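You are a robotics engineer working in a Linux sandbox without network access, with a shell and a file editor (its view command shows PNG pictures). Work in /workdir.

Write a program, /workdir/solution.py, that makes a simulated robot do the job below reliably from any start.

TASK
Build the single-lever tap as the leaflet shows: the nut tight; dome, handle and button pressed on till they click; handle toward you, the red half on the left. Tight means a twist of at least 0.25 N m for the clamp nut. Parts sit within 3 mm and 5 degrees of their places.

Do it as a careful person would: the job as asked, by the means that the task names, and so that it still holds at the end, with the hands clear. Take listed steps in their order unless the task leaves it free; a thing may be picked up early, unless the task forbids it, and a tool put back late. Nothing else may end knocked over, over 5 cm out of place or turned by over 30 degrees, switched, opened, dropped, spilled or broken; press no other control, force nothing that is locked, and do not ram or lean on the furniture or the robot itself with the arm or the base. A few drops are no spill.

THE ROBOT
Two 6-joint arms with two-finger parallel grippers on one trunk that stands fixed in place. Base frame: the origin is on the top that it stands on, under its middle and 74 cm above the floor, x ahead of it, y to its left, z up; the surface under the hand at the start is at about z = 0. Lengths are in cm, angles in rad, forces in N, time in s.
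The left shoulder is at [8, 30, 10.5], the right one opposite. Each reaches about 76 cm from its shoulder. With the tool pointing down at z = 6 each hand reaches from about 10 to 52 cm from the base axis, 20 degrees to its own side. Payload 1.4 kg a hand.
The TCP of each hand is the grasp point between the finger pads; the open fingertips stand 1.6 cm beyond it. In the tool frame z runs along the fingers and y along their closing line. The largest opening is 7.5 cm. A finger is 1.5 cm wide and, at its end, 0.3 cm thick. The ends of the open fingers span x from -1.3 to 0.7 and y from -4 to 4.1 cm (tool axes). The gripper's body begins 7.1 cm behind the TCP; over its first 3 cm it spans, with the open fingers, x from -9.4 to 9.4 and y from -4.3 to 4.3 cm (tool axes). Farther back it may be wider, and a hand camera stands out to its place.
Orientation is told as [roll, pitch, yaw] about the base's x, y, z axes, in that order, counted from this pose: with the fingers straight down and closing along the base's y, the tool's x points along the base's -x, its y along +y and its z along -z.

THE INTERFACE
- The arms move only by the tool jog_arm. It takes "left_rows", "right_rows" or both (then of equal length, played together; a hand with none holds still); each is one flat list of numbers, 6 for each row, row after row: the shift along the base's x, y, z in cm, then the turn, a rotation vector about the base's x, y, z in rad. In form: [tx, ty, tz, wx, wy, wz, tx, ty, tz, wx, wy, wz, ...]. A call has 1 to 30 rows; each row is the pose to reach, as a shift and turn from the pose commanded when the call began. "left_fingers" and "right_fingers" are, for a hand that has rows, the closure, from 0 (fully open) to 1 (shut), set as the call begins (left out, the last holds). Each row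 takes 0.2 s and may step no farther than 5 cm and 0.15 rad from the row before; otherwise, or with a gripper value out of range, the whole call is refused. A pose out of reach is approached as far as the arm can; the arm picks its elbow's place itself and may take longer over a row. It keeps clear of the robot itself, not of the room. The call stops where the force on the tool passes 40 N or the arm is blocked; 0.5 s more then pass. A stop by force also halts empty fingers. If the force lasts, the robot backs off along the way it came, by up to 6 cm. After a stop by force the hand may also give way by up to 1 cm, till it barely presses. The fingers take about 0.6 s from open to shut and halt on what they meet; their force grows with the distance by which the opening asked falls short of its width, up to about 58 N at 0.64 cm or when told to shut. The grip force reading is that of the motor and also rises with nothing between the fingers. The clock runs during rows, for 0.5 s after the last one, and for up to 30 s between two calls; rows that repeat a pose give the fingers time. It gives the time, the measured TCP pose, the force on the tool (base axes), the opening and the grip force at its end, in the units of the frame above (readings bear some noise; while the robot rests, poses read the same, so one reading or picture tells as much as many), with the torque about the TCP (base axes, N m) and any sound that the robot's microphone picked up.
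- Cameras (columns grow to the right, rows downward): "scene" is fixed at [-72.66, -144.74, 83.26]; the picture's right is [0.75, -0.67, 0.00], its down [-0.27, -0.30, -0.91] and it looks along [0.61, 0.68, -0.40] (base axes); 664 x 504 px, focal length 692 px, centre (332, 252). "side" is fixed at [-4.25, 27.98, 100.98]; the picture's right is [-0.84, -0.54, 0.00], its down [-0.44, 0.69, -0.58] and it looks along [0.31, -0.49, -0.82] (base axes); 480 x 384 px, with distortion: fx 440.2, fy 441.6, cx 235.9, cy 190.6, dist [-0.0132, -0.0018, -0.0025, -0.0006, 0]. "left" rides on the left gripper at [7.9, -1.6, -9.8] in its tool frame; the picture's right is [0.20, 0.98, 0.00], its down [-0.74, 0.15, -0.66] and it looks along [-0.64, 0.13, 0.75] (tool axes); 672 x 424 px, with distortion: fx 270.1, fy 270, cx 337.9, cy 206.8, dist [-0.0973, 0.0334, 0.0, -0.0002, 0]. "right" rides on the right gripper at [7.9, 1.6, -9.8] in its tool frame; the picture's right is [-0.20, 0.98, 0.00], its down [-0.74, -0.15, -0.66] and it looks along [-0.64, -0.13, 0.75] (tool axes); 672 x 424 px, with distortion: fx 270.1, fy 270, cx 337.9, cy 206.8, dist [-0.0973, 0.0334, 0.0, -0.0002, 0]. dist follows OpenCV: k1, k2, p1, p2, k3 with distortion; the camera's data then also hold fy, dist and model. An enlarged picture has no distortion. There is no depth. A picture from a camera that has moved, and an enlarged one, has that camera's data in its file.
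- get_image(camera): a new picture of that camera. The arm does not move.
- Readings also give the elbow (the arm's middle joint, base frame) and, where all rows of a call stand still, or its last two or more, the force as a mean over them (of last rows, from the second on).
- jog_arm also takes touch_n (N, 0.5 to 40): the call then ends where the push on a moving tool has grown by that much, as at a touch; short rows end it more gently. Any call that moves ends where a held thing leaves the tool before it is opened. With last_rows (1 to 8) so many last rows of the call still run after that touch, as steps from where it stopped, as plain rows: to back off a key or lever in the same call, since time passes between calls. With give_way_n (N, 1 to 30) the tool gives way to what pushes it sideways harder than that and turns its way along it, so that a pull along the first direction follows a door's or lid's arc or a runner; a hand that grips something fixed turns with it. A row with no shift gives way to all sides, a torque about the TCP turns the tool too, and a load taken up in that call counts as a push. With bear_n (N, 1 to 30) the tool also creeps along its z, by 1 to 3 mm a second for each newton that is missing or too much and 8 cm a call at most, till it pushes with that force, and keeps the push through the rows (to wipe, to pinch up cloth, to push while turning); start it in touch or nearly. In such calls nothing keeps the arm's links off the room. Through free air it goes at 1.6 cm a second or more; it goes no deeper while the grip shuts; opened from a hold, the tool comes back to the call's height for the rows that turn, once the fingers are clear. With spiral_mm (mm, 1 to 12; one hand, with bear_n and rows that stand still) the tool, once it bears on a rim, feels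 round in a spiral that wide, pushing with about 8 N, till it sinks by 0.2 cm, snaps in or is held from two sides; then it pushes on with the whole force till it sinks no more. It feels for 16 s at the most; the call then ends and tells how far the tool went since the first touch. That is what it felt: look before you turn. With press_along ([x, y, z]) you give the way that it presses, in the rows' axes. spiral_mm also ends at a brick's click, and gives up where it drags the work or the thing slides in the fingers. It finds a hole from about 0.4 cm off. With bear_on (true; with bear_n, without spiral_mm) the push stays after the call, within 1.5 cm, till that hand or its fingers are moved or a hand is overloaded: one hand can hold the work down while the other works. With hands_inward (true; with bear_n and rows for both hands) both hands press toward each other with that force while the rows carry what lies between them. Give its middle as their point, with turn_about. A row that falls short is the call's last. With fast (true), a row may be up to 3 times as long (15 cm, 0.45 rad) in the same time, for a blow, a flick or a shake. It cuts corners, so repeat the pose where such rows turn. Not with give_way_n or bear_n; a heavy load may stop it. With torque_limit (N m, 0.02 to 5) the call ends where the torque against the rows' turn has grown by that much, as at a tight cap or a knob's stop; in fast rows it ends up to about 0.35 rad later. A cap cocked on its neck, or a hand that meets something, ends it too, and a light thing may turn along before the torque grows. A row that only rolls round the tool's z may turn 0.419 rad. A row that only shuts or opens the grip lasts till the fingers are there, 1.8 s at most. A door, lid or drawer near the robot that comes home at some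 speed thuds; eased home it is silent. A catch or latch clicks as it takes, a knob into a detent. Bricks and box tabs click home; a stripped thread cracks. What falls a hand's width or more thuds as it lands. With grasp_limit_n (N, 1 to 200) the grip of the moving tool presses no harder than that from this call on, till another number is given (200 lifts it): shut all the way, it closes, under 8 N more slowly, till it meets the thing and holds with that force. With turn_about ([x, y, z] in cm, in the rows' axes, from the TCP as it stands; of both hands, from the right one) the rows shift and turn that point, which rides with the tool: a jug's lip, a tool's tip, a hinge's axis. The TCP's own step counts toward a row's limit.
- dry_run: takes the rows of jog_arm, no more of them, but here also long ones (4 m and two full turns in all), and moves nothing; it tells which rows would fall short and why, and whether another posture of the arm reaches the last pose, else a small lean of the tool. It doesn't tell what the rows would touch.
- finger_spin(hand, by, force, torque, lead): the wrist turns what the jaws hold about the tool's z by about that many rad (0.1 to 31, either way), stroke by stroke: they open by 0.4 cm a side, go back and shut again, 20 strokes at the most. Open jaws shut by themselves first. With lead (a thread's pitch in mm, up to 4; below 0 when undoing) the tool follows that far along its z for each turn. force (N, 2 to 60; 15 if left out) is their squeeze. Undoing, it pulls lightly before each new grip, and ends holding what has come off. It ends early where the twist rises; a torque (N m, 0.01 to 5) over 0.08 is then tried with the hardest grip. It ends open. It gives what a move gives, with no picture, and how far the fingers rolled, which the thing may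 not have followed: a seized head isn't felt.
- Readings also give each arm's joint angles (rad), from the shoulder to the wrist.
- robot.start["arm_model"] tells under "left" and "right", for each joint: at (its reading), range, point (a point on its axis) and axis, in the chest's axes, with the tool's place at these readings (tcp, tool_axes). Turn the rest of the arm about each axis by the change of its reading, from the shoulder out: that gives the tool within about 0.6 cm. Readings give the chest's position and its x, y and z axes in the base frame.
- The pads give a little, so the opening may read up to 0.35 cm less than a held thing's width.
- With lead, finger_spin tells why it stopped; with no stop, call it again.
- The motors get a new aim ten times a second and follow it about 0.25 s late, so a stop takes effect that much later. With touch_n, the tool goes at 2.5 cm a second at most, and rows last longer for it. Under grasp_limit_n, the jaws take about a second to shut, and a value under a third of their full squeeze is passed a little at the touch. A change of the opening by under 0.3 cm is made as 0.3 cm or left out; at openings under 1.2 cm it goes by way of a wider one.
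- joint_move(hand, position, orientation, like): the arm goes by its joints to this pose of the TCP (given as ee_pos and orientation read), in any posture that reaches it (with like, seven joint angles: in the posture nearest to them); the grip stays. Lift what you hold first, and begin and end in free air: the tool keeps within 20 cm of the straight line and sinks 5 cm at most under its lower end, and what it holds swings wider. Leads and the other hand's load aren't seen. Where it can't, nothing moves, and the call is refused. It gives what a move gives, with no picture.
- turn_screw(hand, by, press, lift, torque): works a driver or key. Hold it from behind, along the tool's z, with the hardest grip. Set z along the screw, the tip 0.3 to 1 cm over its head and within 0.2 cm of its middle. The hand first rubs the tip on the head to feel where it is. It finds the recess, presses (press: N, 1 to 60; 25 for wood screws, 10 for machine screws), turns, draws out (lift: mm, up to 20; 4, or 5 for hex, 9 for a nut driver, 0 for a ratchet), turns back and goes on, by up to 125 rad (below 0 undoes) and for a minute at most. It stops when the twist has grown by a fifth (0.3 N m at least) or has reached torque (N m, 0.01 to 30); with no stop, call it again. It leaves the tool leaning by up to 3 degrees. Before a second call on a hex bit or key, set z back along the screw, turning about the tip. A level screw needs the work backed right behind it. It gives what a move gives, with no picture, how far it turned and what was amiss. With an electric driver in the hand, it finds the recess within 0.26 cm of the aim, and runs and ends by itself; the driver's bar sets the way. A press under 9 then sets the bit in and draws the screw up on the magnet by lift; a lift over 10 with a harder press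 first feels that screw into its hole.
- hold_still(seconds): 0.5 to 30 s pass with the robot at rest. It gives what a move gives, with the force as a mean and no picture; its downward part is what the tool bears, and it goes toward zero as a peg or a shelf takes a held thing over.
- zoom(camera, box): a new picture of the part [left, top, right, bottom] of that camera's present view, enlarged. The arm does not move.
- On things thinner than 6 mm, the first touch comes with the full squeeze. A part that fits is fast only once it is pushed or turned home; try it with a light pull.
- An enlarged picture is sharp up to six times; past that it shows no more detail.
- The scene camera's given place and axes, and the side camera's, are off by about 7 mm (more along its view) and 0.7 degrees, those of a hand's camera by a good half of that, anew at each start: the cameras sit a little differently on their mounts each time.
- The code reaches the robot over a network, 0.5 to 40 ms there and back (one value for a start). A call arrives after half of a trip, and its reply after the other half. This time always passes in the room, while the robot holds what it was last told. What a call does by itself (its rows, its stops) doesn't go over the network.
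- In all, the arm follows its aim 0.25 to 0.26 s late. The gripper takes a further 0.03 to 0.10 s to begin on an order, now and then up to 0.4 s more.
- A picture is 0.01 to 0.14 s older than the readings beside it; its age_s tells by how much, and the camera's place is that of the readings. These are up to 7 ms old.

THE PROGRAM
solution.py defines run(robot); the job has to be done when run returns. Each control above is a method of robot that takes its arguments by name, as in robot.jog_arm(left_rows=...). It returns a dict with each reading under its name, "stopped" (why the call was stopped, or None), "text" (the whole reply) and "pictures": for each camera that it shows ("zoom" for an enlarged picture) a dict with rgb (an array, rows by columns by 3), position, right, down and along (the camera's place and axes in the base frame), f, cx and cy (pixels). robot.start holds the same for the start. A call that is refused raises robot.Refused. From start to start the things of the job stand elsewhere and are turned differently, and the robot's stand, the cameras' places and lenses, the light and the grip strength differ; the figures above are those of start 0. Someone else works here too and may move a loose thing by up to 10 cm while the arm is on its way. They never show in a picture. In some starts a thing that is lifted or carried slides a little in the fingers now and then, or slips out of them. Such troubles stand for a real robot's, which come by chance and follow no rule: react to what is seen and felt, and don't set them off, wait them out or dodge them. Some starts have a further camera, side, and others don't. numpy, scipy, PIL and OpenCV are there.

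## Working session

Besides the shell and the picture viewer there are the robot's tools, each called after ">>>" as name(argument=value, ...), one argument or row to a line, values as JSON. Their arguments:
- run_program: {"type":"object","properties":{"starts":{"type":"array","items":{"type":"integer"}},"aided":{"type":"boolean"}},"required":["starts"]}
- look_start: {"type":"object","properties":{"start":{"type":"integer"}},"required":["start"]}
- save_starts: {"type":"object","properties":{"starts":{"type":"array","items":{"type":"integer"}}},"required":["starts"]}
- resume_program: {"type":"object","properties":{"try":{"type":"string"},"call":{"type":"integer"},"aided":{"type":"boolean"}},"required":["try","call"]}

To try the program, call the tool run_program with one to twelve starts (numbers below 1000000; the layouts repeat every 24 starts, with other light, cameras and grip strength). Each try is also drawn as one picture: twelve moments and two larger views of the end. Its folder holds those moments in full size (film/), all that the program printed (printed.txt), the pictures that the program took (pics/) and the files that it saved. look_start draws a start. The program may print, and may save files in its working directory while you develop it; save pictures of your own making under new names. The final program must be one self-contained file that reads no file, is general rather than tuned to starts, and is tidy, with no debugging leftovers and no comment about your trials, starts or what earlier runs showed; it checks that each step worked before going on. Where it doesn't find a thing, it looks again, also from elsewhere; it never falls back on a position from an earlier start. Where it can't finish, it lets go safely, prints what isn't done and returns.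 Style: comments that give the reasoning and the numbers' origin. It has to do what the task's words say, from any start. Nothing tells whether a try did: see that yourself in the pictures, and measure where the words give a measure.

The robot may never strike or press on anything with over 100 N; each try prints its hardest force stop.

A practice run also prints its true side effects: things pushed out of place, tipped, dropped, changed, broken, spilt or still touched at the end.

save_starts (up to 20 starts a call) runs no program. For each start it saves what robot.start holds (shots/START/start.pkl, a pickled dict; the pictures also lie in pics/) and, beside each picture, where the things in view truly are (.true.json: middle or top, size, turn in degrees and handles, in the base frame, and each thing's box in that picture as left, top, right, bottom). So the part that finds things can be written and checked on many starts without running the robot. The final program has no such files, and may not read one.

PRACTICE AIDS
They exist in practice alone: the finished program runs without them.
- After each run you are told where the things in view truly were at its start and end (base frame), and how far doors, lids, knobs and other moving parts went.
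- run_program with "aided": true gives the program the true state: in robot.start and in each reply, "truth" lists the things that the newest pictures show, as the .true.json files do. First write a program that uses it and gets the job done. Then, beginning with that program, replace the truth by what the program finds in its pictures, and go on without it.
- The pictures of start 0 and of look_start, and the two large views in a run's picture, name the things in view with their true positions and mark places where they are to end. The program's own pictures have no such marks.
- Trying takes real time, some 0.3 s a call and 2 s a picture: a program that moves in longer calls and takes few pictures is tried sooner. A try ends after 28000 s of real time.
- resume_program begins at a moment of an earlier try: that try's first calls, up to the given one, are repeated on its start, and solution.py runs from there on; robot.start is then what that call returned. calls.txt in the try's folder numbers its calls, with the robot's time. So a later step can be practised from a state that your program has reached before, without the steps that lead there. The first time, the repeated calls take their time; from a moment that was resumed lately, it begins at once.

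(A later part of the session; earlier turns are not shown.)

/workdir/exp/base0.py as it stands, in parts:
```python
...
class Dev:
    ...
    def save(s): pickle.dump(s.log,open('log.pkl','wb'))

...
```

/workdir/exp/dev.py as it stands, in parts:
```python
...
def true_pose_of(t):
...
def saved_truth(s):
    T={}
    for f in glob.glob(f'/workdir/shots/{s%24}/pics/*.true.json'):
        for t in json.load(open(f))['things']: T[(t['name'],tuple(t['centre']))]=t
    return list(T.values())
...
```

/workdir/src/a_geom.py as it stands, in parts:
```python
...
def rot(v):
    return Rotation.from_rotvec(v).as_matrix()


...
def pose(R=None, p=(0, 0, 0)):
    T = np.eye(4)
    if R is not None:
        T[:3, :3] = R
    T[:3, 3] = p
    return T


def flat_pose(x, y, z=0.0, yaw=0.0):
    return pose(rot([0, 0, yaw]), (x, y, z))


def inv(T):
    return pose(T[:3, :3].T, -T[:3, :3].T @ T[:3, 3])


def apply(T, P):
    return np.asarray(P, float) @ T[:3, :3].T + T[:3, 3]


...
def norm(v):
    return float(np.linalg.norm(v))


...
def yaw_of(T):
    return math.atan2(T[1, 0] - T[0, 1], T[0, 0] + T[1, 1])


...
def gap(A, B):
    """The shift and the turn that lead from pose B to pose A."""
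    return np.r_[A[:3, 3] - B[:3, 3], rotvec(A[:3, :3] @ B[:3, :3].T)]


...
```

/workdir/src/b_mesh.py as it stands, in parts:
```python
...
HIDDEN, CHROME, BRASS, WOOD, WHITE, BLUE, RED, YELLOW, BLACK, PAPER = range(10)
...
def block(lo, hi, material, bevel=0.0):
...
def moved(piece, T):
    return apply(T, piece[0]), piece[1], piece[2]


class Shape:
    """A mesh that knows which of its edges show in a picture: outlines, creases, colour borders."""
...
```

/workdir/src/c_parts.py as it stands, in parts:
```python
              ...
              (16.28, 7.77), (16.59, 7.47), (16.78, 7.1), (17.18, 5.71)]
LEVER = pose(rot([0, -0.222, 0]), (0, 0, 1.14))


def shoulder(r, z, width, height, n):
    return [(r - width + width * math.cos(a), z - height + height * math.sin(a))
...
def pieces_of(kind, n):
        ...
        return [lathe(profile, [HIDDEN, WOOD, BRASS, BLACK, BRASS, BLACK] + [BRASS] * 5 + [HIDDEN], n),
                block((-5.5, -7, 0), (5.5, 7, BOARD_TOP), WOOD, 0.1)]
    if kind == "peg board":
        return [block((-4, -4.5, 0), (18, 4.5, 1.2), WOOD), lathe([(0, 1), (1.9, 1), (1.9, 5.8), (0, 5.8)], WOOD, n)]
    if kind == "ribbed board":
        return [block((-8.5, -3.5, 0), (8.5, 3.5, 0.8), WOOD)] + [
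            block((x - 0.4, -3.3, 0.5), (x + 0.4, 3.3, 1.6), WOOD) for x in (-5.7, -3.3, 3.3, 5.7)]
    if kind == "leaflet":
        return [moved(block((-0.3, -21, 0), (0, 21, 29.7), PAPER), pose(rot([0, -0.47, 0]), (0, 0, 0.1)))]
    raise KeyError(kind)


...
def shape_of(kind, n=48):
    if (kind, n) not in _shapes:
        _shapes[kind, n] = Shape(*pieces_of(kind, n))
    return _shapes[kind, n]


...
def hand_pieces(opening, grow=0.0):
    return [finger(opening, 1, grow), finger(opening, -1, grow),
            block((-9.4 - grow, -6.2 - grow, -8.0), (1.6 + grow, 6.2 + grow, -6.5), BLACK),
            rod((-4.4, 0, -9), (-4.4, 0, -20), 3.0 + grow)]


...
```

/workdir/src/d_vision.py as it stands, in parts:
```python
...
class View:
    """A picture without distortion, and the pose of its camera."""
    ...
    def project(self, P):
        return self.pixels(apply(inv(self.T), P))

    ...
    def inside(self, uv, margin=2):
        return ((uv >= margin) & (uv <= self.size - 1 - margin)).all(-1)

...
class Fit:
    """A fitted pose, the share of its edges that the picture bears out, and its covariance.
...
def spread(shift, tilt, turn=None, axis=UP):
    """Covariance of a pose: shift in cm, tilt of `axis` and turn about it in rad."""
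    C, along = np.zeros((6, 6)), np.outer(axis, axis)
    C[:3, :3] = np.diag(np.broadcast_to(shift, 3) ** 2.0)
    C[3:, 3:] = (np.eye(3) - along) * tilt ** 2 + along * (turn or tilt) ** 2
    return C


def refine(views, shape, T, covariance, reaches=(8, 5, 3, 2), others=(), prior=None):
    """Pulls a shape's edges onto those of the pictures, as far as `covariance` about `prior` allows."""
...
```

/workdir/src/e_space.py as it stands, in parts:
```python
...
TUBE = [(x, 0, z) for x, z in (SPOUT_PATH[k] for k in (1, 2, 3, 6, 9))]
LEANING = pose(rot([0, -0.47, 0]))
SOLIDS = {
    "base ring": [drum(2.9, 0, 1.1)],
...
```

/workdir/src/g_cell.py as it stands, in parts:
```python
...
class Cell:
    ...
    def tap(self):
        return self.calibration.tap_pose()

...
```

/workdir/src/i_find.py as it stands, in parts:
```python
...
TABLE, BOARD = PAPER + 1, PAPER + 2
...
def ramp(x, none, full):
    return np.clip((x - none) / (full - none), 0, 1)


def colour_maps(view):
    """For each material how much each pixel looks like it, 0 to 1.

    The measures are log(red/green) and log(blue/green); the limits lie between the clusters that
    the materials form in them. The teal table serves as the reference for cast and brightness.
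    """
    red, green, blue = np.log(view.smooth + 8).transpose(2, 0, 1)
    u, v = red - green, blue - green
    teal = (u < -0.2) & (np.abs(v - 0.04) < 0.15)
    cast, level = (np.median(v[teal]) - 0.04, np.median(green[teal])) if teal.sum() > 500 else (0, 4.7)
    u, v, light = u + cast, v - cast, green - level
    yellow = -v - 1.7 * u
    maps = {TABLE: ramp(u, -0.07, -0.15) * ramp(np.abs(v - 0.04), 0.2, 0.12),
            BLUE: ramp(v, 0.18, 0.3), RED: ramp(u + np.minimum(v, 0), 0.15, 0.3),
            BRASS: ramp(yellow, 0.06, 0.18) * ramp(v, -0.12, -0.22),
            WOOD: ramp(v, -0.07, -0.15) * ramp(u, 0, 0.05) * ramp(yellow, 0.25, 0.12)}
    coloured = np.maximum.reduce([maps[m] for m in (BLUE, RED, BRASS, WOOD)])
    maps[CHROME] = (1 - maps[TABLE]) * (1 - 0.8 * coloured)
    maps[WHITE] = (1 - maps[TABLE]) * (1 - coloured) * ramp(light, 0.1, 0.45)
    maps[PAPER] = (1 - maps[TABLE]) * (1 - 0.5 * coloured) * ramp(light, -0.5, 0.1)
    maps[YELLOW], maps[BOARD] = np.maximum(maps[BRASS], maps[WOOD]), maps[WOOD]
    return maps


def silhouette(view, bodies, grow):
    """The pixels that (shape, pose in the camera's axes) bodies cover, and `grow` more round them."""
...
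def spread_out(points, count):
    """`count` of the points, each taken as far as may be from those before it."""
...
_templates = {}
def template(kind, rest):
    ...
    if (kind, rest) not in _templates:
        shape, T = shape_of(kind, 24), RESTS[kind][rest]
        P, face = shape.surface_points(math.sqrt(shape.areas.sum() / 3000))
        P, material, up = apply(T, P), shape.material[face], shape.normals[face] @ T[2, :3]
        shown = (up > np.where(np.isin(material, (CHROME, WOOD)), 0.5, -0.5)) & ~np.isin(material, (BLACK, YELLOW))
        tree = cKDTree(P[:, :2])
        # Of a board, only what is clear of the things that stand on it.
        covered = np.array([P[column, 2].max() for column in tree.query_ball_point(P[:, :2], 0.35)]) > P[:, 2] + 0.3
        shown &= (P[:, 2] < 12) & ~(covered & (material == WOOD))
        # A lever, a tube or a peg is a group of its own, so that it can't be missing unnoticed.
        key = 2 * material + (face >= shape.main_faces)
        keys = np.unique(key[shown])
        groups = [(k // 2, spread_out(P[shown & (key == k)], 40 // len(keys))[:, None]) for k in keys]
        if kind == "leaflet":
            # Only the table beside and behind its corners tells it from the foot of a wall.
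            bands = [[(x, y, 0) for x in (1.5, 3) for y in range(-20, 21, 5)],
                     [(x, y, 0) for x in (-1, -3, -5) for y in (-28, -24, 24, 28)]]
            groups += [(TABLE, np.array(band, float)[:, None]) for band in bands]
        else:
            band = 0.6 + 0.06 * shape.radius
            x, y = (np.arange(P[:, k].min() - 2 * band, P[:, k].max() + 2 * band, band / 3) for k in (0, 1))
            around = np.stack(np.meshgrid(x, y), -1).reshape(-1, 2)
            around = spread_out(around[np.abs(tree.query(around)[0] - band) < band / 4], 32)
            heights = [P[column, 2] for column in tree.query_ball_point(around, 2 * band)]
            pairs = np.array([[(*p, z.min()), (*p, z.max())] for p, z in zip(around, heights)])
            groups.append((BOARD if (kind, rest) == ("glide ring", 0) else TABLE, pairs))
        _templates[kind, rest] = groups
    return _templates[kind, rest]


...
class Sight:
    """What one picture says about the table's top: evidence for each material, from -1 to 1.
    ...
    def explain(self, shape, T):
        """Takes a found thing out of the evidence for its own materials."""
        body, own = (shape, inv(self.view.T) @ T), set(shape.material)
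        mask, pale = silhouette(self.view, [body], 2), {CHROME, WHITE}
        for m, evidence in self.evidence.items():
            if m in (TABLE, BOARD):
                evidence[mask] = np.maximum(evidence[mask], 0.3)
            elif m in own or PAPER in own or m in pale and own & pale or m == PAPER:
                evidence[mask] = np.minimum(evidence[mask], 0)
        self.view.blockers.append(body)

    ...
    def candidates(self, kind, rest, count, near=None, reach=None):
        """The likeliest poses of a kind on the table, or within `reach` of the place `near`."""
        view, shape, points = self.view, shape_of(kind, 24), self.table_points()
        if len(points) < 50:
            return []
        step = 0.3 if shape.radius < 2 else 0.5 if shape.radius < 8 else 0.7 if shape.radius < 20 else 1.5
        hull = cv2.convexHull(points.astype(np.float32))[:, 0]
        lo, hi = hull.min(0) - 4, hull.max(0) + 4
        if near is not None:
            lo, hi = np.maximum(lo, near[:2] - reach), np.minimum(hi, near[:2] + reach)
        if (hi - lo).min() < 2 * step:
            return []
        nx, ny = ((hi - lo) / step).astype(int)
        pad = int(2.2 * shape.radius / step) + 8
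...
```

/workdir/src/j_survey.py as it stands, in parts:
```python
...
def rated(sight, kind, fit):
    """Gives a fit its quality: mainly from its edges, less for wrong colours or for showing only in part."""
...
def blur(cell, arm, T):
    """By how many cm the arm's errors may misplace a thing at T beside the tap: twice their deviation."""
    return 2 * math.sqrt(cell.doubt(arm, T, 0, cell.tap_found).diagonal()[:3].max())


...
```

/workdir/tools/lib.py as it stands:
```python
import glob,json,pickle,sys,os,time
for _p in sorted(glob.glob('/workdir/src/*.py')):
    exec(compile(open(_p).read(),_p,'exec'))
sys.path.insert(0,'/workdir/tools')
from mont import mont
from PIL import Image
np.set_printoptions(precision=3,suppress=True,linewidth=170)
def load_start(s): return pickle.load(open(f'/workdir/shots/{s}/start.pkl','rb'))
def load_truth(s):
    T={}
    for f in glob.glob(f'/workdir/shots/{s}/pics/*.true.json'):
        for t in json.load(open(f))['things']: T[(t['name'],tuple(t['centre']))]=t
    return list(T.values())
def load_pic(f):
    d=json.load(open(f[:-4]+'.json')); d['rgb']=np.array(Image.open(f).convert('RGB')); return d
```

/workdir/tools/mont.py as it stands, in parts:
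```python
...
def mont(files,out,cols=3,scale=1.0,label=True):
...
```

View /tmp/m.png

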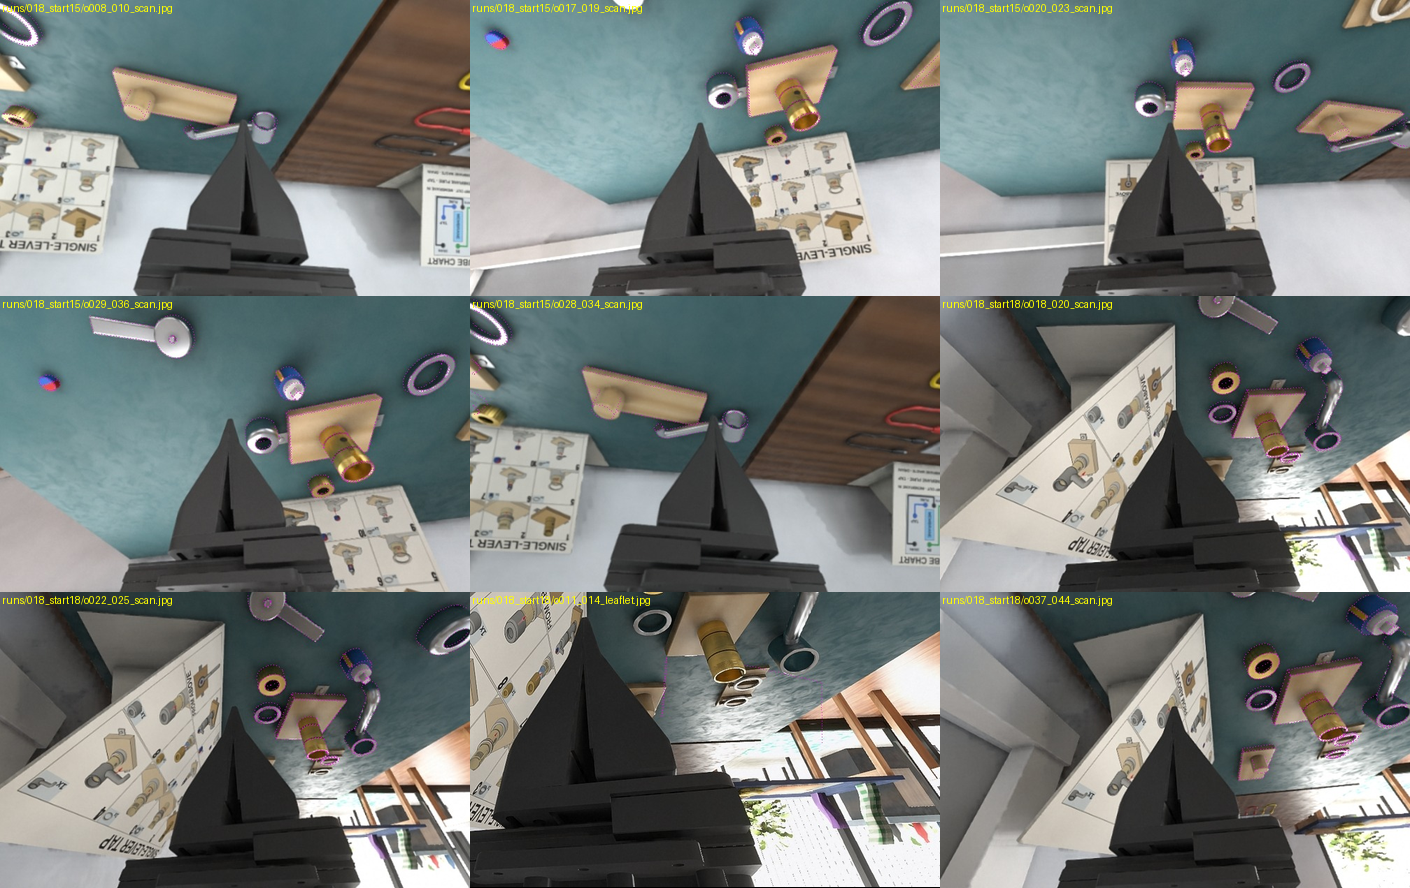

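```bash
cd /workdir; ls runs/018_start15/pics | head -30; cat > tools/rp.py <<'EOF'
import sys,io; sys.path.insert(0,'/workdir/tools')
from sv import *
class _U(pickle.Unpickler):
    def persistent_load(self,p): return globals()[p[1]] if p[0]=='cls' else None
def load_ck(run,s,tag):
    st,n,clock=_U(open(f'/workdir/runs/{run}_start{s}/ck_{tag}.pkl','rb')).load(); return st
def whole_views(run,s,cell):
    for f in sorted(glob.glob(f'/workdir/runs/{run}_start{s}/pics/*.png')):
        name=f.split('_')[-1][:-4]
        if name not in('left','right') or f.split('/')[-1].startswith('000'): continue
        arm=cell.arms[name=='right']; v=View(load_pic(f))
        v.blockers=[(Shape(*hand_pieces(0,0.12)),inv(arm.mount))]
        yield f.split('/')[-1],arm,v
EOF
cat > /tmp/t11.py <<'EOF'
import sys; sys.path.insert(0,'/workdir/tools')
from rp import *
for s in (15,18):
    cell=load_ck('018',s,'survey')['cell']; L=[true_pose_of(t) for t in saved_truth(s) if 'leaflet' in t['name']][0]
    for n,arm,v in whole_views('018',s,cell):
        sight=Sight(v); C=sight.candidates('leaflet',0,3); sh=shape_of('leaflet',24)
        out=[]
        for T in C+[L]:
            f=rated(sight,'leaflet',refine([v],sh,T,spread((3,3,1),.03,.15),(10,7,5,3,2)))
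            out.append('off%.0f/%.0f>%.0f sc%.2f sh%.2f col%.2f q%.2f'%(norm(gap(T,L)[:3]),np.degrees(gap(T,L)[5]),norm(gap(f.T,L)[:3]),f.score,f.share,f.colour,f.quality))
        print(s,n,' | '.join(out))
EOF
python /tmp/t11.py
```

```text
000_left.json
000_left.png
000_right.json
000_right.png
000_scene.json
000_scene.png
000_side.json
000_side.png
004_left.json
004_left.png
005_zoom.json
005_zoom.png
006_zoom.json
006_zoom.png
007_zoom.json
007_zoom.png
008_zoom.json
008_zoom.png
009_zoom.json
009_zoom.png
010_zoom.json
010_zoom.png
011_zoom.json
011_zoom.png
012_right.json
012_right.png
013_zoom.json
013_zoom.png
014_zoom.json
014_zoom.png
15 004_left.png off22/-29>22 sc0.27 sh0.59 col0.75 q0.26 | off33/-37>33 sc0.33 sh0.72 col0.78 q0.33 | off10/8>9 sc0.65 sh0.47 col0.72 q0.61 | off0/0>2 sc0.45 sh0.41 col0.64 q0.40
15 012_right.png off67/-96>68 sc0.22 sh0.62 col0.82 q0.22 | off65/-96>66 sc0.25 sh0.49 col0.84 q0.25 | off16/-22>16 sc0.34 sh0.55 col0.74 q0.33 | off0/0>2 sc0.53 sh0.40 col0.69 q0.49
15 023_right.png off39/38>38 sc0.33 sh0.42 col0.71 q0.31 | off30/61>32 sc0.20 sh0.42 col0.70 q0.18 | off38/-29>40 sc0.22 sh0.54 col0.73 q0.20 | off0/0>0 sc0.56 sh0.53 col0.65 q0.51
15 027_right.png off17/38>17 sc0.21 sh0.32 col0.59 q0.18 | off24/16>24 sc0.24 sh0.39 col0.59 q0.21 | off34/-14>33 sc0.29 sh0.62 col0.57 q0.25 | off0/0>1 sc0.25 sh0.20 col0.54 q0.14
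15 034_right.png off60/68>59 sc0.07 sh0.43 col0.60 q0.06 | off18/61>16 sc0.33 sh0.45 col0.59 q0.28 | off55/61>55 sc0.04 sh0.66 col0.58 q0.04 | off0/0>1 sc0.46 sh0.16 col0.55 q0.17
15 037_left.png off27/-37>26 sc0.27 sh0.63 col0.54 q0.21 | off19/-22>18 sc0.35 sh0.56 col0.78 q0.34 | off35/-44>34 sc0.30 sh0.73 col0.74 q0.29 | off0/0>1 sc0.45 sh0.41 col0.66 q0.41
15 039_right.png off62/-127>62 sc0.09 sh0.31 col0.69 q0.09 | off69/-127>68 sc0.16 sh0.27 col0.73 q0.13 | off21/-29>22 sc0.24 sh0.35 col0.62 q0.21 | off0/0>1 sc0.48 sh0.24 col0.58 q0.32
15 042_right.png off28/113>28 sc0.09 sh0.22 col0.59 q0.05 | off48/8>49 sc0.14 sh0.55 col0.56 q0.11 | off5/-14>5 sc0.27 sh0.09 col0.62 q0.07 | off0/0>1 sc0.31 sh0.14 col0.62 q0.12
15 044_right.png off38/-52>39 sc0.23 sh0.34 col0.62 q0.20 | off29/-37>29 sc0.28 sh0.18 col0.62 q0.15 | off47/-44>47 sc0.39 sh0.36 col0.65 q0.35 | off0/0>1 sc0.45 sh0.29 col0.52 q0.35
15 046_left.png off59/98>59 sc0.16 sh0.20 col0.55 q0.09 | off27/83>27 sc0.11 sh0.70 col0.56 q0.09 | off37/38>37 sc0.33 sh0.16 col0.60 q0.15 | off0/0>0 sc0.00 sh0.00 col0.54 q0.00
15 049_right.png off59/1>59 sc0.05 sh0.18 col0.52 q0.02 | off66/8>67 sc0.11 sh0.03 col0.55 q0.01 | off66/-14>66 sc0.22 sh0.30 col0.51 q0.18 | off0/0>0 sc0.00 sh0.00 col0.50 q0.00
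15 051_right.png off39/-52>40 sc0.34 sh0.82 col0.75 q0.33 | off23/-29>23 sc0.23 sh0.48 col0.77 q0.23 | off47/-44>47 sc0.32 sh0.67 col0.63 q0.28 | off0/0>1 sc0.30 sh0.25 col0.65 q0.22
15 054_right.png off4/-7>4 sc0.34 sh0.37 col0.62 q0.30 | off10/8>9 sc0.56 sh0.53 col0.49 q0.42 | off9/-14>10 sc0.56 sh0.49 col0.66 q0.50 | off0/0>0 sc0.34 sh0.35 col0.61 q0.29
15 056_left.png off58/-104>58 sc0.09 sh0.57 col0.56 q0.08 | off50/76>50 sc0.10 sh0.26 col0.62 q0.08 | off52/53>52 sc0.11 sh0.25 col0.56 q0.07 | off0/0>0 sc0.00 sh0.00 col0.50 q0.00
18 004_left.png off30/142>31 sc0.19 sh0.60 col0.52 q0.15 | off23/158>23 sc0.18 sh0.19 col0.60 q0.10 | off64/-165>65 sc0.23 sh0.64 col0.65 q0.20 | off0/0>2 sc0.94 sh0.01 col0.53 q0.02
18 014_right.png off45/82>46 sc0.49 sh0.51 col0.64 q0.44 | off24/90>24 sc0.11 sh0.43 col0.62 q0.09 | off23/-173>25 sc0.34 sh0.65 col0.65 q0.30 | off0/0>1 sc0.41 sh0.67 col0.56 q0.34
18 024_right.png off38/37>38 sc0.31 sh0.83 col0.59 q0.27 | off48/82>49 sc0.54 sh0.42 col0.56 q0.45 | off27/90>28 sc0.75 sh0.32 col0.69 q0.69 | off0/0>1 sc0.42 sh0.67 col0.57 q0.35
18 030_right.png off4/7>3 sc0.24 sh0.43 col0.60 q0.18 | off7/15>4 sc0.21 sh0.07 col0.69 q0.04 | off15/15>14 sc0.09 sh0.79 col0.63 q0.07 | off0/0>1 sc0.36 sh0.31 col0.37 q0.04
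18 036_left.png off30/142>31 sc0.25 sh0.59 col0.56 q0.21 | off23/127>24 sc0.18 sh0.62 col0.52 q0.15 | off59/158>59 sc0.16 sh0.54 col0.57 q0.14 | off0/0>2 sc0.96 sh0.01 col0.53 q0.03
18 042_right.png off4/7>5 sc0.32 sh0.38 col0.71 q0.29 | off7/15>6 sc0.13 sh0.79 col0.69 q0.11 | off18/15>14 sc0.30 sh0.69 col0.60 q0.25 | off0/0>0 sc0.41 sh0.62 col0.51 q0.32
18 046_right.png off2/-0>1 sc0.53 sh0.74 col0.67 q0.48 | off31/75>32 sc0.19 sh0.36 col0.71 q0.18 | off16/68>16 sc0.22 sh0.62 col0.59 q0.19 | off0/0>1 sc0.46 sh0.75 col0.61 q0.39
18 051_right.png off66/-173>68 sc0.34 sh0.52 col0.66 q0.30 | off66/15>67 sc0.26 sh0.35 col0.60 q0.22 | off58/-165>59 sc0.33 sh0.43 col0.59 q0.28 | off0/0>1 sc0.56 sh0.63 col0.42 q0.21
18 053_right.png off3/7>3 sc0.30 sh0.58 col0.64 q0.26 | off26/52>26 sc0.12 sh0.22 col0.69 q0.08 | off18/60>18 sc0.19 sh0.50 col0.55 q0.16 | off0/0>0 sc0.46 sh0.56 col0.64 q0.41
18 056_left.png off64/180>64 sc0.22 sh0.50 col0.51 q0.17 | off65/165>64 sc0.22 sh0.32 col0.63 q0.19 | off61/180>62 sc0.16 sh0.51 col0.50 q0.13 | off0/0>0 sc0.00 sh0.00 col0.50 q0.00
18 061_right.png off40/-143>40 sc0.14 sh0.26 col0.57 q0.10 | off37/37>37 sc0.37 sh0.61 col0.61 q0.32 | off44/-158>45 sc0.14 sh0.33 col0.54 q0.11 | off0/0>0 sc0.00 sh0.00 col0.50 q0.00
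18 065_right.png off70/-83>72 sc0.00 sh0.00 col0.59 q0.00 | off66/-97>66 sc0.28 sh0.42 col0.54 q0.23 | off42/98>43 sc0.28 sh0.28 col0.54 q0.22 | off0/0>0 sc0.00 sh0.00 col0.50 q0.00
18 069_left.png off66/180>66 sc0.10 sh0.38 col0.60 q0.08 | off74/180>74 sc0.20 sh0.23 col0.63 q0.14 | off62/180>62 sc0.08 sh0.44 col0.56 q0.07 | off0/0>0 sc0.00 sh0.00 col0.50 q0.00
18 071_right.png off78/-90>79 sc0.22 sh0.34 col0.53 q0.18 | off74/-83>76 sc0.26 sh0.57 col0.57 q0.22 | off70/-90>71 sc0.22 sh0.61 col0.52 q0.17 | off0/0>0 sc0.00 sh0.00 col0.50 q0.00
```

```bash
cd /workdir; cat > /tmp/t12.py <<'EOF'
import sys; sys.path.insert(0,'/workdir/tools')
from rp import *
ims=[]
for s in (0,5,14,19,21,15,18,8,20):
    cell=load_ck('018',s,'survey')['cell']; L=[true_pose_of(t) for t in saved_truth(s) if 'leaflet' in t['name']][0]
    best=None
    for n,arm,v in whole_views('018',s,cell):
        sh=shape_of('leaflet',24); f=refine([v],sh,L,spread((2,2,1),.04,.05),(14,10,7,5,3,2))
        y,z=np.meshgrid(np.linspace(-24,24,480),np.linspace(33,-3,360))
        A=f.T@pose(rot([0,-.47,0]),(0,0,.1)); uv=v.project(apply(A,np.stack([0*y,y,z],-1)))
        m=silhouette(v,v.blockers,0); ins=v.inside(uv); U=np.clip(uv.round().astype(int),0,v.size-1)
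        sc=(ins&~m[U[...,1],U[...,0]]).mean()
        if best is None or sc>best[0]: best=(sc,cv2.remap(v.rgb,uv.astype(np.float32),None,cv2.INTER_CUBIC),f.score,n)
    im=best[1].copy(); cv2.rectangle(im,(30,33),(450,330),(255,0,255),1); ims.append(im); print(s,best[0],best[2:], [t for t in saved_truth(s) if 'leaflet' in t['name']][0].get('size'))
mont(ims,'/tmp/m.png',3,1.0)
EOF
python /tmp/t12.py
```

```text
0 0.5219675925925926 (np.float64(0.9157507249782252), '009_right.png') [42.0, 19.3, 26.5]
5 0.6597222222222222 (np.float64(0.9977313272836732), '053_left.png') [42.0, 19.3, 26.5]
14 0.6388252314814815 (np.float64(0.8179710427723309), '010_right.png') [42.0, 19.3, 26.5]
19 0.5769618055555555 (np.float64(1.0), '004_left.png') [42.0, 19.3, 26.5]
21 0.5385590277777778 (np.float64(0.7561204417086229), '004_left.png') [42.0, 19.3, 26.5]
15 0.6007928240740741 (np.float64(0.285240739195918), '054_right.png') [42.0, 19.3, 26.5]
18 0.8019328703703704 (np.float64(0.6062993225897236), '051_right.png') [42.0, 19.3, 26.5]
8 0.7088425925925926 (np.float64(0.6610741026032586), '019_right.png') [42.0, 19.3, 26.5]
20 0.7961747685185185 (np.float64(0.3225331720320277), '039_right.png') [42.0, 19.3, 26.5]
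```

View /tmp/m.png

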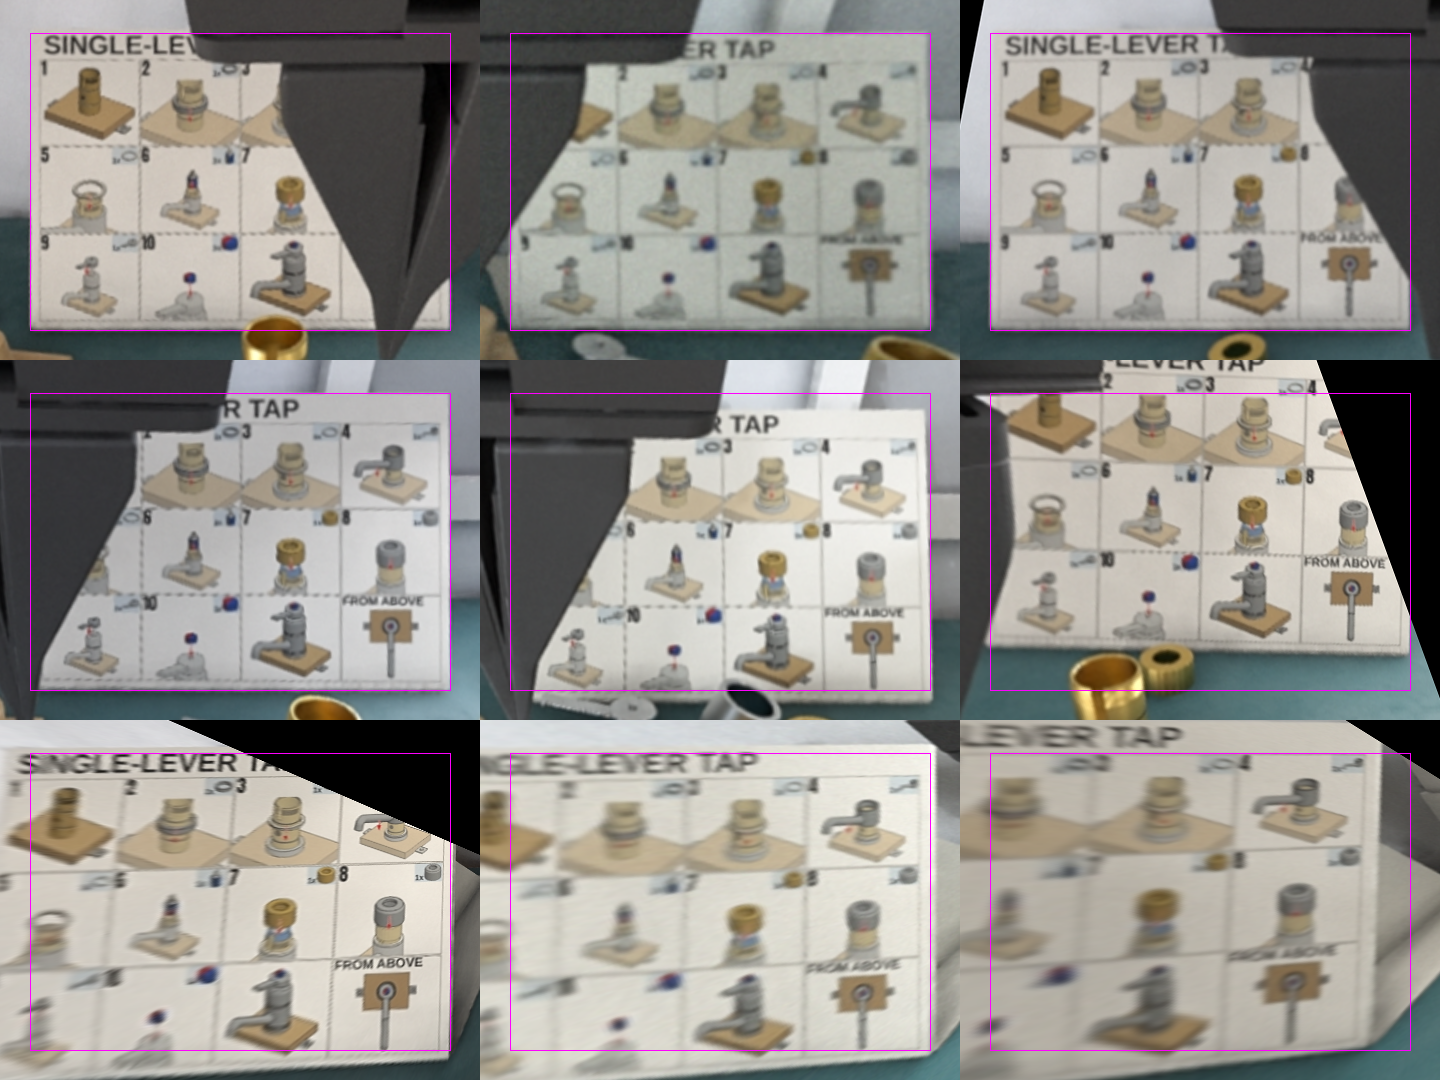

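```bash
cd /workdir; cat > /tmp/t13.py <<'EOF'
import sys; sys.path.insert(0,'/workdir/tools')
from rp import *
acc=[];ms=[]
for s in (0,5,14,19,21):
    cell=load_ck('018',s,'survey')['cell']; L=[true_pose_of(t) for t in saved_truth(s) if 'leaflet' in t['name']][0]
    for n,arm,v in whole_views('018',s,cell):
        sh=shape_of('leaflet',24); f=refine([v],sh,L,spread((2,2,1),.04,.05),(14,10,7,5,3,2))
        if f.score<.8 or f.share<.35: continue
        y,z=np.meshgrid(np.linspace(-21,21,420),np.linspace(29.7,0,297))
        A=f.T@pose(rot([0,-.47,0]),(0,0,.1)); uv=v.project(apply(A,np.stack([0*y,y,z],-1)))
        m=silhouette(v,[(Shape(*hand_pieces(0,0.4)),inv(arm.mount))],6); ins=v.inside(uv); U=np.clip(uv.round().astype(int),0,v.size-1)
        ok=ins&~m[U[...,1],U[...,0]]; im=cv2.remap(v.rgb,uv.astype(np.float32),None,cv2.INTER_CUBIC).astype(float)
        im/=np.percentile(im[ok],80,axis=0); im[~ok]=np.nan; acc.append(im); print(s,n,f.score)
M=np.nanmedian(np.array(acc),0); M=np.nan_to_num(M,nan=1); np.save('/tmp/leaf.npy',M)
Image.fromarray((np.clip(M,0,1.1)*230).astype(np.uint8)).resize((840,594)).save('/tmp/m.png')
ink=1-cv2.resize(np.clip(M[...,2],0,1),(28,20),interpolation=cv2.INTER_AREA)
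for r in ink: print(''.join('#' if a>.33 else '+' if a>.17 else '.' for a in r))
g=M[...,1]; print(np.argsort(g[40:280].mean(0)-cv2.blur(g,(9,1))[40:280].mean(0))[:12]/10-21, 29.7-np.argsort((g-cv2.blur(g,(1,9))).mean(1))[:14]/10)
EOF
python /tmp/t13.py 2>&1 | grep -v Warn
```

```text
  M=np.nanmedian(np.array(acc),0); M=np.nan_to_num(M,nan=1); np.save('/tmp/leaf.npy',M)
0 004_left.png 0.9675850891410048
0 009_right.png 0.9157507249782252
5 004_left.png 0.8233286011515252
5 009_right.png 0.8033800392466434
5 019_right.png 1.0
5 053_left.png 0.9977313272836732
14 004_left.png 0.9610451769233842
14 010_right.png 0.8179710427723309
14 018_left.png 0.929615071426858
14 036_right.png 0.8582205618129057
19 004_left.png 1.0
............................
................+...........
................+...........
....##+...........+.........
...+###+........++#+........
.######.+###+..+###+........
..+###++++#+++++##+++.+#++..
.......++++++++++++++...+...
.......+.....+.....+#.....+.
..........+.................
...++.....+.....##.....##...
...##.....++....+#.....##...
...++....+++....+#.....#+...
.......+.....+..+....++++...
.......+.....+...#....+##+..
...+............+#....####..
..........+.....+#+...+##+..
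...++..........#####........
..++#+...+++....+##+........
++++++++++++++++++++++++++++
[ 20.9 -21.   20.8  20.   19.9   6.1 -10.2 -10.1   6.2  -0.1 -19.4 -20. ] [ 0.1  0.2  1.1  1.  22.5  9.7  0.3 22.6  9.8  1.2 17.  17.1 29.7 14.7]
```

View /tmp/m.png

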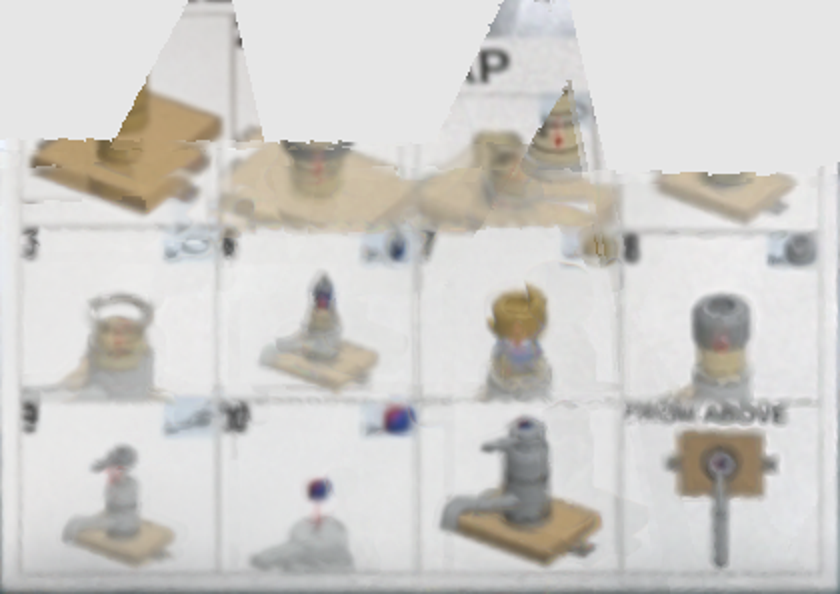

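```bash
cd /workdir; python - <<'EOF'
import re
p='src/c_parts.py'; s=open(p).read()
s=s.replace('''LEVER = pose(rot([0, -0.222, 0]), (0, 0, 1.14))
''','''LEVER = pose(rot([0, -0.222, 0]), (0, 0, 1.14))
# The leaflet is an A3 sheet that leans back on a stand.
SHEET = pose(rot([0, -0.47, 0]), (0, 0, 0.1))
''')
s=s.replace('''        return [moved(block((-0.3, -21, 0), (0, 21, 29.7), PAPER), pose(rot([0, -0.47, 0]), (0, 0, 0.1)))]
''','''        frames = [((-0.1, y - 0.03, 1), (0.01, y + 0.03, 27)) for y in range(-20, 21, 10)]
        frames += [((-0.1, -20, z - 0.03), (0.01, 20, z + 0.03)) for z in np.linspace(1, 27, 4)]
        return [moved(block(lo, hi, PAPER), SHEET) for lo, hi in [((-0.3, -21, 0), (0, 21, 29.7)), *frames]]
''')
open(p,'w').write(s)
p='src/e_space.py'; s=open(p).read()
s=s.replace("LEANING = pose(rot([0, -0.47, 0]))\n","").replace("LEANING","SHEET")
open(p,'w').write(s)
p='src/i_find.py'; s=open(p).read()
a=s.index('        if kind == "leaflet":\n            # Only'); b=s.index('        _templates[kind, rest] = groups')
s=s[:a]+'''        band = 0.6 + 0.06 * shape.radius
        x, y = (np.arange(P[:, k].min() - 2 * band, P[:, k].max() + 2 * band, band / 3) for k in (0, 1))
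        around = np.stack(np.meshgrid(x, y), -1).reshape(-1, 2)
        around = spread_out(around[np.abs(tree.query(around)[0] - band) < band / 4], 32)
        heights = [P[column, 2] for column in tree.query_ball_point(around, 2 * band)]
        pairs = np.array([[(*p, z.min()), (*p, z.max())] for p, z in zip(around, heights)])
        groups.append((BOARD if (kind, rest) == ("glide ring", 0) else TABLE, pairs))
'''+s[b:]
s=s.replace("        shown &= (P[:, 2] < 12) & ~(covered & (material == WOOD))","        shown &= ~(covered & (material == WOOD))")
s=s.replace("    maps[PAPER] = (1 - maps[TABLE]) * (1 - 0.5 * coloured) * ramp(light, -0.5, 0.1)\n","")
s=s.replace("own & pale or m == PAPER:","own & pale:")
s=s.replace("0.5 if shape.radius < 8 else 0.7 if shape.radius < 20 else 1.5","0.5 if shape.radius < 8 else 0.7")
s+='''

# Where the leaflet's title and twelve drawings darken the paper, in squares of 1.5 cm.
PRINT = np.array([[".+#".index(c) for c in row] for row in """
    .+###############+..........
    .++++++++++++++++...........
    ....+.......++.....++....++.
    ....##....++....++.....++...
    ...+##+...##...++#+...+##...
    .######.+###+..+###+..+##+..
    ..+###++++#+++++##+++.+#++..
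    .......++++++++++++++...+...
    .......+.....+.....+#.....+.
    ..........+.................
    ...++.....+.....##.....##...
    ...##.....++....+#.....##...
    ...++....+++....+#.....#+...
    .......+.....+..+....++++...
    .......+.....+...#....+##+..
    ...+............+#....####..
    ..........+.....+#+...+##+..
    ...++..........#####........
    ..++#+...+++....+##+........
    """.split()], np.float32)


def match_print(view, planes):
    """Lays a picture onto leaning planes, and slides the leaflet's print over each; gives the best Fit.

    The print may slide 30 cm sideways, and 4.5 cm up or down to make up for the camera's error of pitch.
    """
    (rows, columns), up, sideways = PRINT.shape, 3, 20
    i, j = np.mgrid[-up:rows + up, -sideways:columns + sideways]
    grid = apply(SHEET, np.stack([0 * i, 1.5 * j - 20.25, 28.95 - 1.5 * i], -1))
    uv = np.concatenate([view.project(apply(T, grid)) for T in planes]).astype(np.float32)
    # Brass, wood and grey all are darkest in blue.
    ink = -np.log(cv2.GaussianBlur(view.smooth[..., 2], (0, 0), 2) + 8)
    free = (~silhouette(view, view.blockers, 5)).astype(np.float32)
    ink, free = (cv2.remap(layer, uv, None, cv2.INTER_NEAREST) for layer in (ink - ink.mean(), free))
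    # A normalised correlation over the squares that show.
    n, p, pp, k, kp, kk = (cv2.matchTemplate(free * ink ** a, PRINT ** b, cv2.TM_CCORR)
                           for a, b in ((0, 0), (0, 1), (0, 2), (1, 0), (1, 1), (2, 0)))
    match = (n * kp - k * p) / np.sqrt(np.maximum((n * pp - p * p) * (n * kk - k * k), 1))
    match *= np.sqrt(np.clip(n / (0.4 * PRINT.size), 0, 1)) * (np.arange(len(n)) % len(i) <= 2 * up)[:, None]
    row, column = np.unravel_index(match.argmax(), match.shape)
    slid = SHEET[:3, :3] @ (0, 1.5 * (column - sideways), 1.5 * (up - row % len(i)))
    return Fit(planes[row // len(i)] @ pose(p=slid), float(match.max()))
'''
open(p,'w').write(s)
EOF
cat > /tmp/t11.py <<'EOF'
import sys; sys.path.insert(0,'/workdir/tools')
from rp import *
for s in (0,4,5,8,12,14,15,17,18,19,20,21):
    cell=load_ck('018',s,'survey')['cell']; L=[true_pose_of(t) for t in saved_truth(s) if 'leaflet' in t['name']][0]
    out=[]; t0=time.time(); rel=inv(cell.tap)@L
    for n,arm,v in list(whole_views('018',s,cell))[:7]:
        planes=[cell.tap@flat_pose(0,0,0,a+b)@pose(p=(-d,0,0)) for a in (0,math.pi) for b in np.arange(-4,5)*.05 for d in np.arange(8,44,1.5)]
        planes=[T for T in planes if apply(inv(T@SHEET),v.eye)[0]>5]
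        m=match_print(v,planes); sh=shape_of('leaflet',24)
        f=refine([v],sh,m.T,spread(1.2,.03,.04),(8,6,4,3,2))
        out.append('m%.2f off%.0f/%.0f>%.0f sc%.2f'%(m.score,norm(gap(m.T,L)[:3]),np.degrees(gap(m.T,L)[5]),norm(gap(f.T,L)[:3]),f.score) if m.score>.3 else '-')
    print(s,'%.1fs'%((time.time()-t0)/len(out)),rel[:2,3].round(),round(math.degrees(yaw_of(rel))),' | '.join(out))
EOF
python /tmp/t11.py
```

```text
0 0.1s [-13.  -5.] 1 m0.66 off3/4>2 sc0.72 | m0.86 off1/2>1 sc0.85 | m0.35 off35/-178>35 sc0.06 | m0.64 off1/-4>1 sc0.75 | m0.61 off5/-1>4 sc0.86
4 0.1s [-18.   7.] -2 m0.77 off2/-7>1 sc0.90 | m0.70 off3/-1>3 sc0.65 | m0.79 off2/2>1 sc0.86 | m0.40 off47/176>47 sc0.09 | m0.42 off13/-4>12 sc0.50 | m0.52 off3/-1>4 sc0.43
5 0.1s [-20.   1.] 0 m0.76 off2/-3>2 sc0.77 | m0.88 off2/-6>2 sc0.88 | m0.73 off3/-3>3 sc0.93 | m0.32 off15/-9>15 sc0.34 | m0.31 off20/11>21 sc0.14 | m0.80 off2/-0>2 sc0.77 | m0.62 off2/6>2 sc0.82
8 0.1s [-17.   3.] -2 m0.80 off2/5>2 sc0.87 | m0.49 off3/-1>3 sc0.55 | m0.68 off4/2>3 sc0.93 | m0.80 off2/2>2 sc0.88 | m0.77 off5/8>2 sc0.71 | m0.76 off3/8>3 sc0.73
12 0.1s [-21. -10.] -1 m0.86 off3/-8>2 sc0.91 | m0.70 off4/1>3 sc0.81 | m0.72 off3/-5>2 sc0.91 | m0.40 off11/9>10 sc0.76
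14 0.1s [-20.  -2.] 0 m0.82 off3/0>3 sc0.92 | m0.83 off3/6>1 sc0.83 | m0.83 off3/3>3 sc0.89 | m0.55 off3/6>2 sc0.90 | m0.69 off1/9>1 sc0.70 | m0.75 off5/0>5 sc0.59 | m0.75 off1/-2>2 sc0.66
15 0.1s [21. -3.] 180 m0.82 off5/6>5 sc0.88 | m0.78 off6/9>5 sc0.84 | m0.54 off4/-3>4 sc0.80 | m0.62 off4/0>4 sc0.89 | m0.46 off42/-168>42 sc0.04 | m0.82 off6/3>5 sc0.86 | m0.48 off31/169>30 sc0.03
17 0.1s [-16.   8.] 4 m0.81 off2/1>2 sc0.91 | m0.63 off2/1>1 sc0.61 | m0.70 off2/7>1 sc0.85 | m0.42 off3/1>3 sc0.85 | m0.82 off2/7>2 sc0.75 | m0.75 off2/1>2 sc0.78 | m0.49 off5/4>4 sc0.81
18 0.1s [-19.  -3.] 1 m0.32 off67/-170>67 sc0.25 | m0.53 off2/-4>1 sc0.40 | m0.52 off3/-1>4 sc0.41 | m0.53 off2/-1>2 sc0.40 | m0.33 off59/176>59 sc0.19 | m0.59 off2/-1>2 sc0.76 | m0.52 off3/2>3 sc0.52
19 0.1s [-17.  -0.] -1 m0.80 off3/4>3 sc0.84 | m0.81 off2/-2>2 sc0.86 | m0.42 off33/-168>32 sc0.11 | m0.74 off3/1>3 sc0.86
20 0.1s [-19.   1.] -2 m0.83 off4/5>5 sc0.91 | m0.75 off1/2>1 sc0.77 | m0.84 off5/-1>5 sc0.60 | m0.45 off37/-175>37 sc0.13 | m0.53 off5/-4>4 sc0.72 | m0.53 off3/5>3 sc0.62 | m0.47 off6/-1>5 sc0.92
21 0.1s [-18.   0.] 0 m0.81 off3/3>2 sc0.78 | m0.78 off4/0>3 sc0.84 | m0.81 off3/3>2 sc0.70 | m0.41 off4/-3>3 sc0.84
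```

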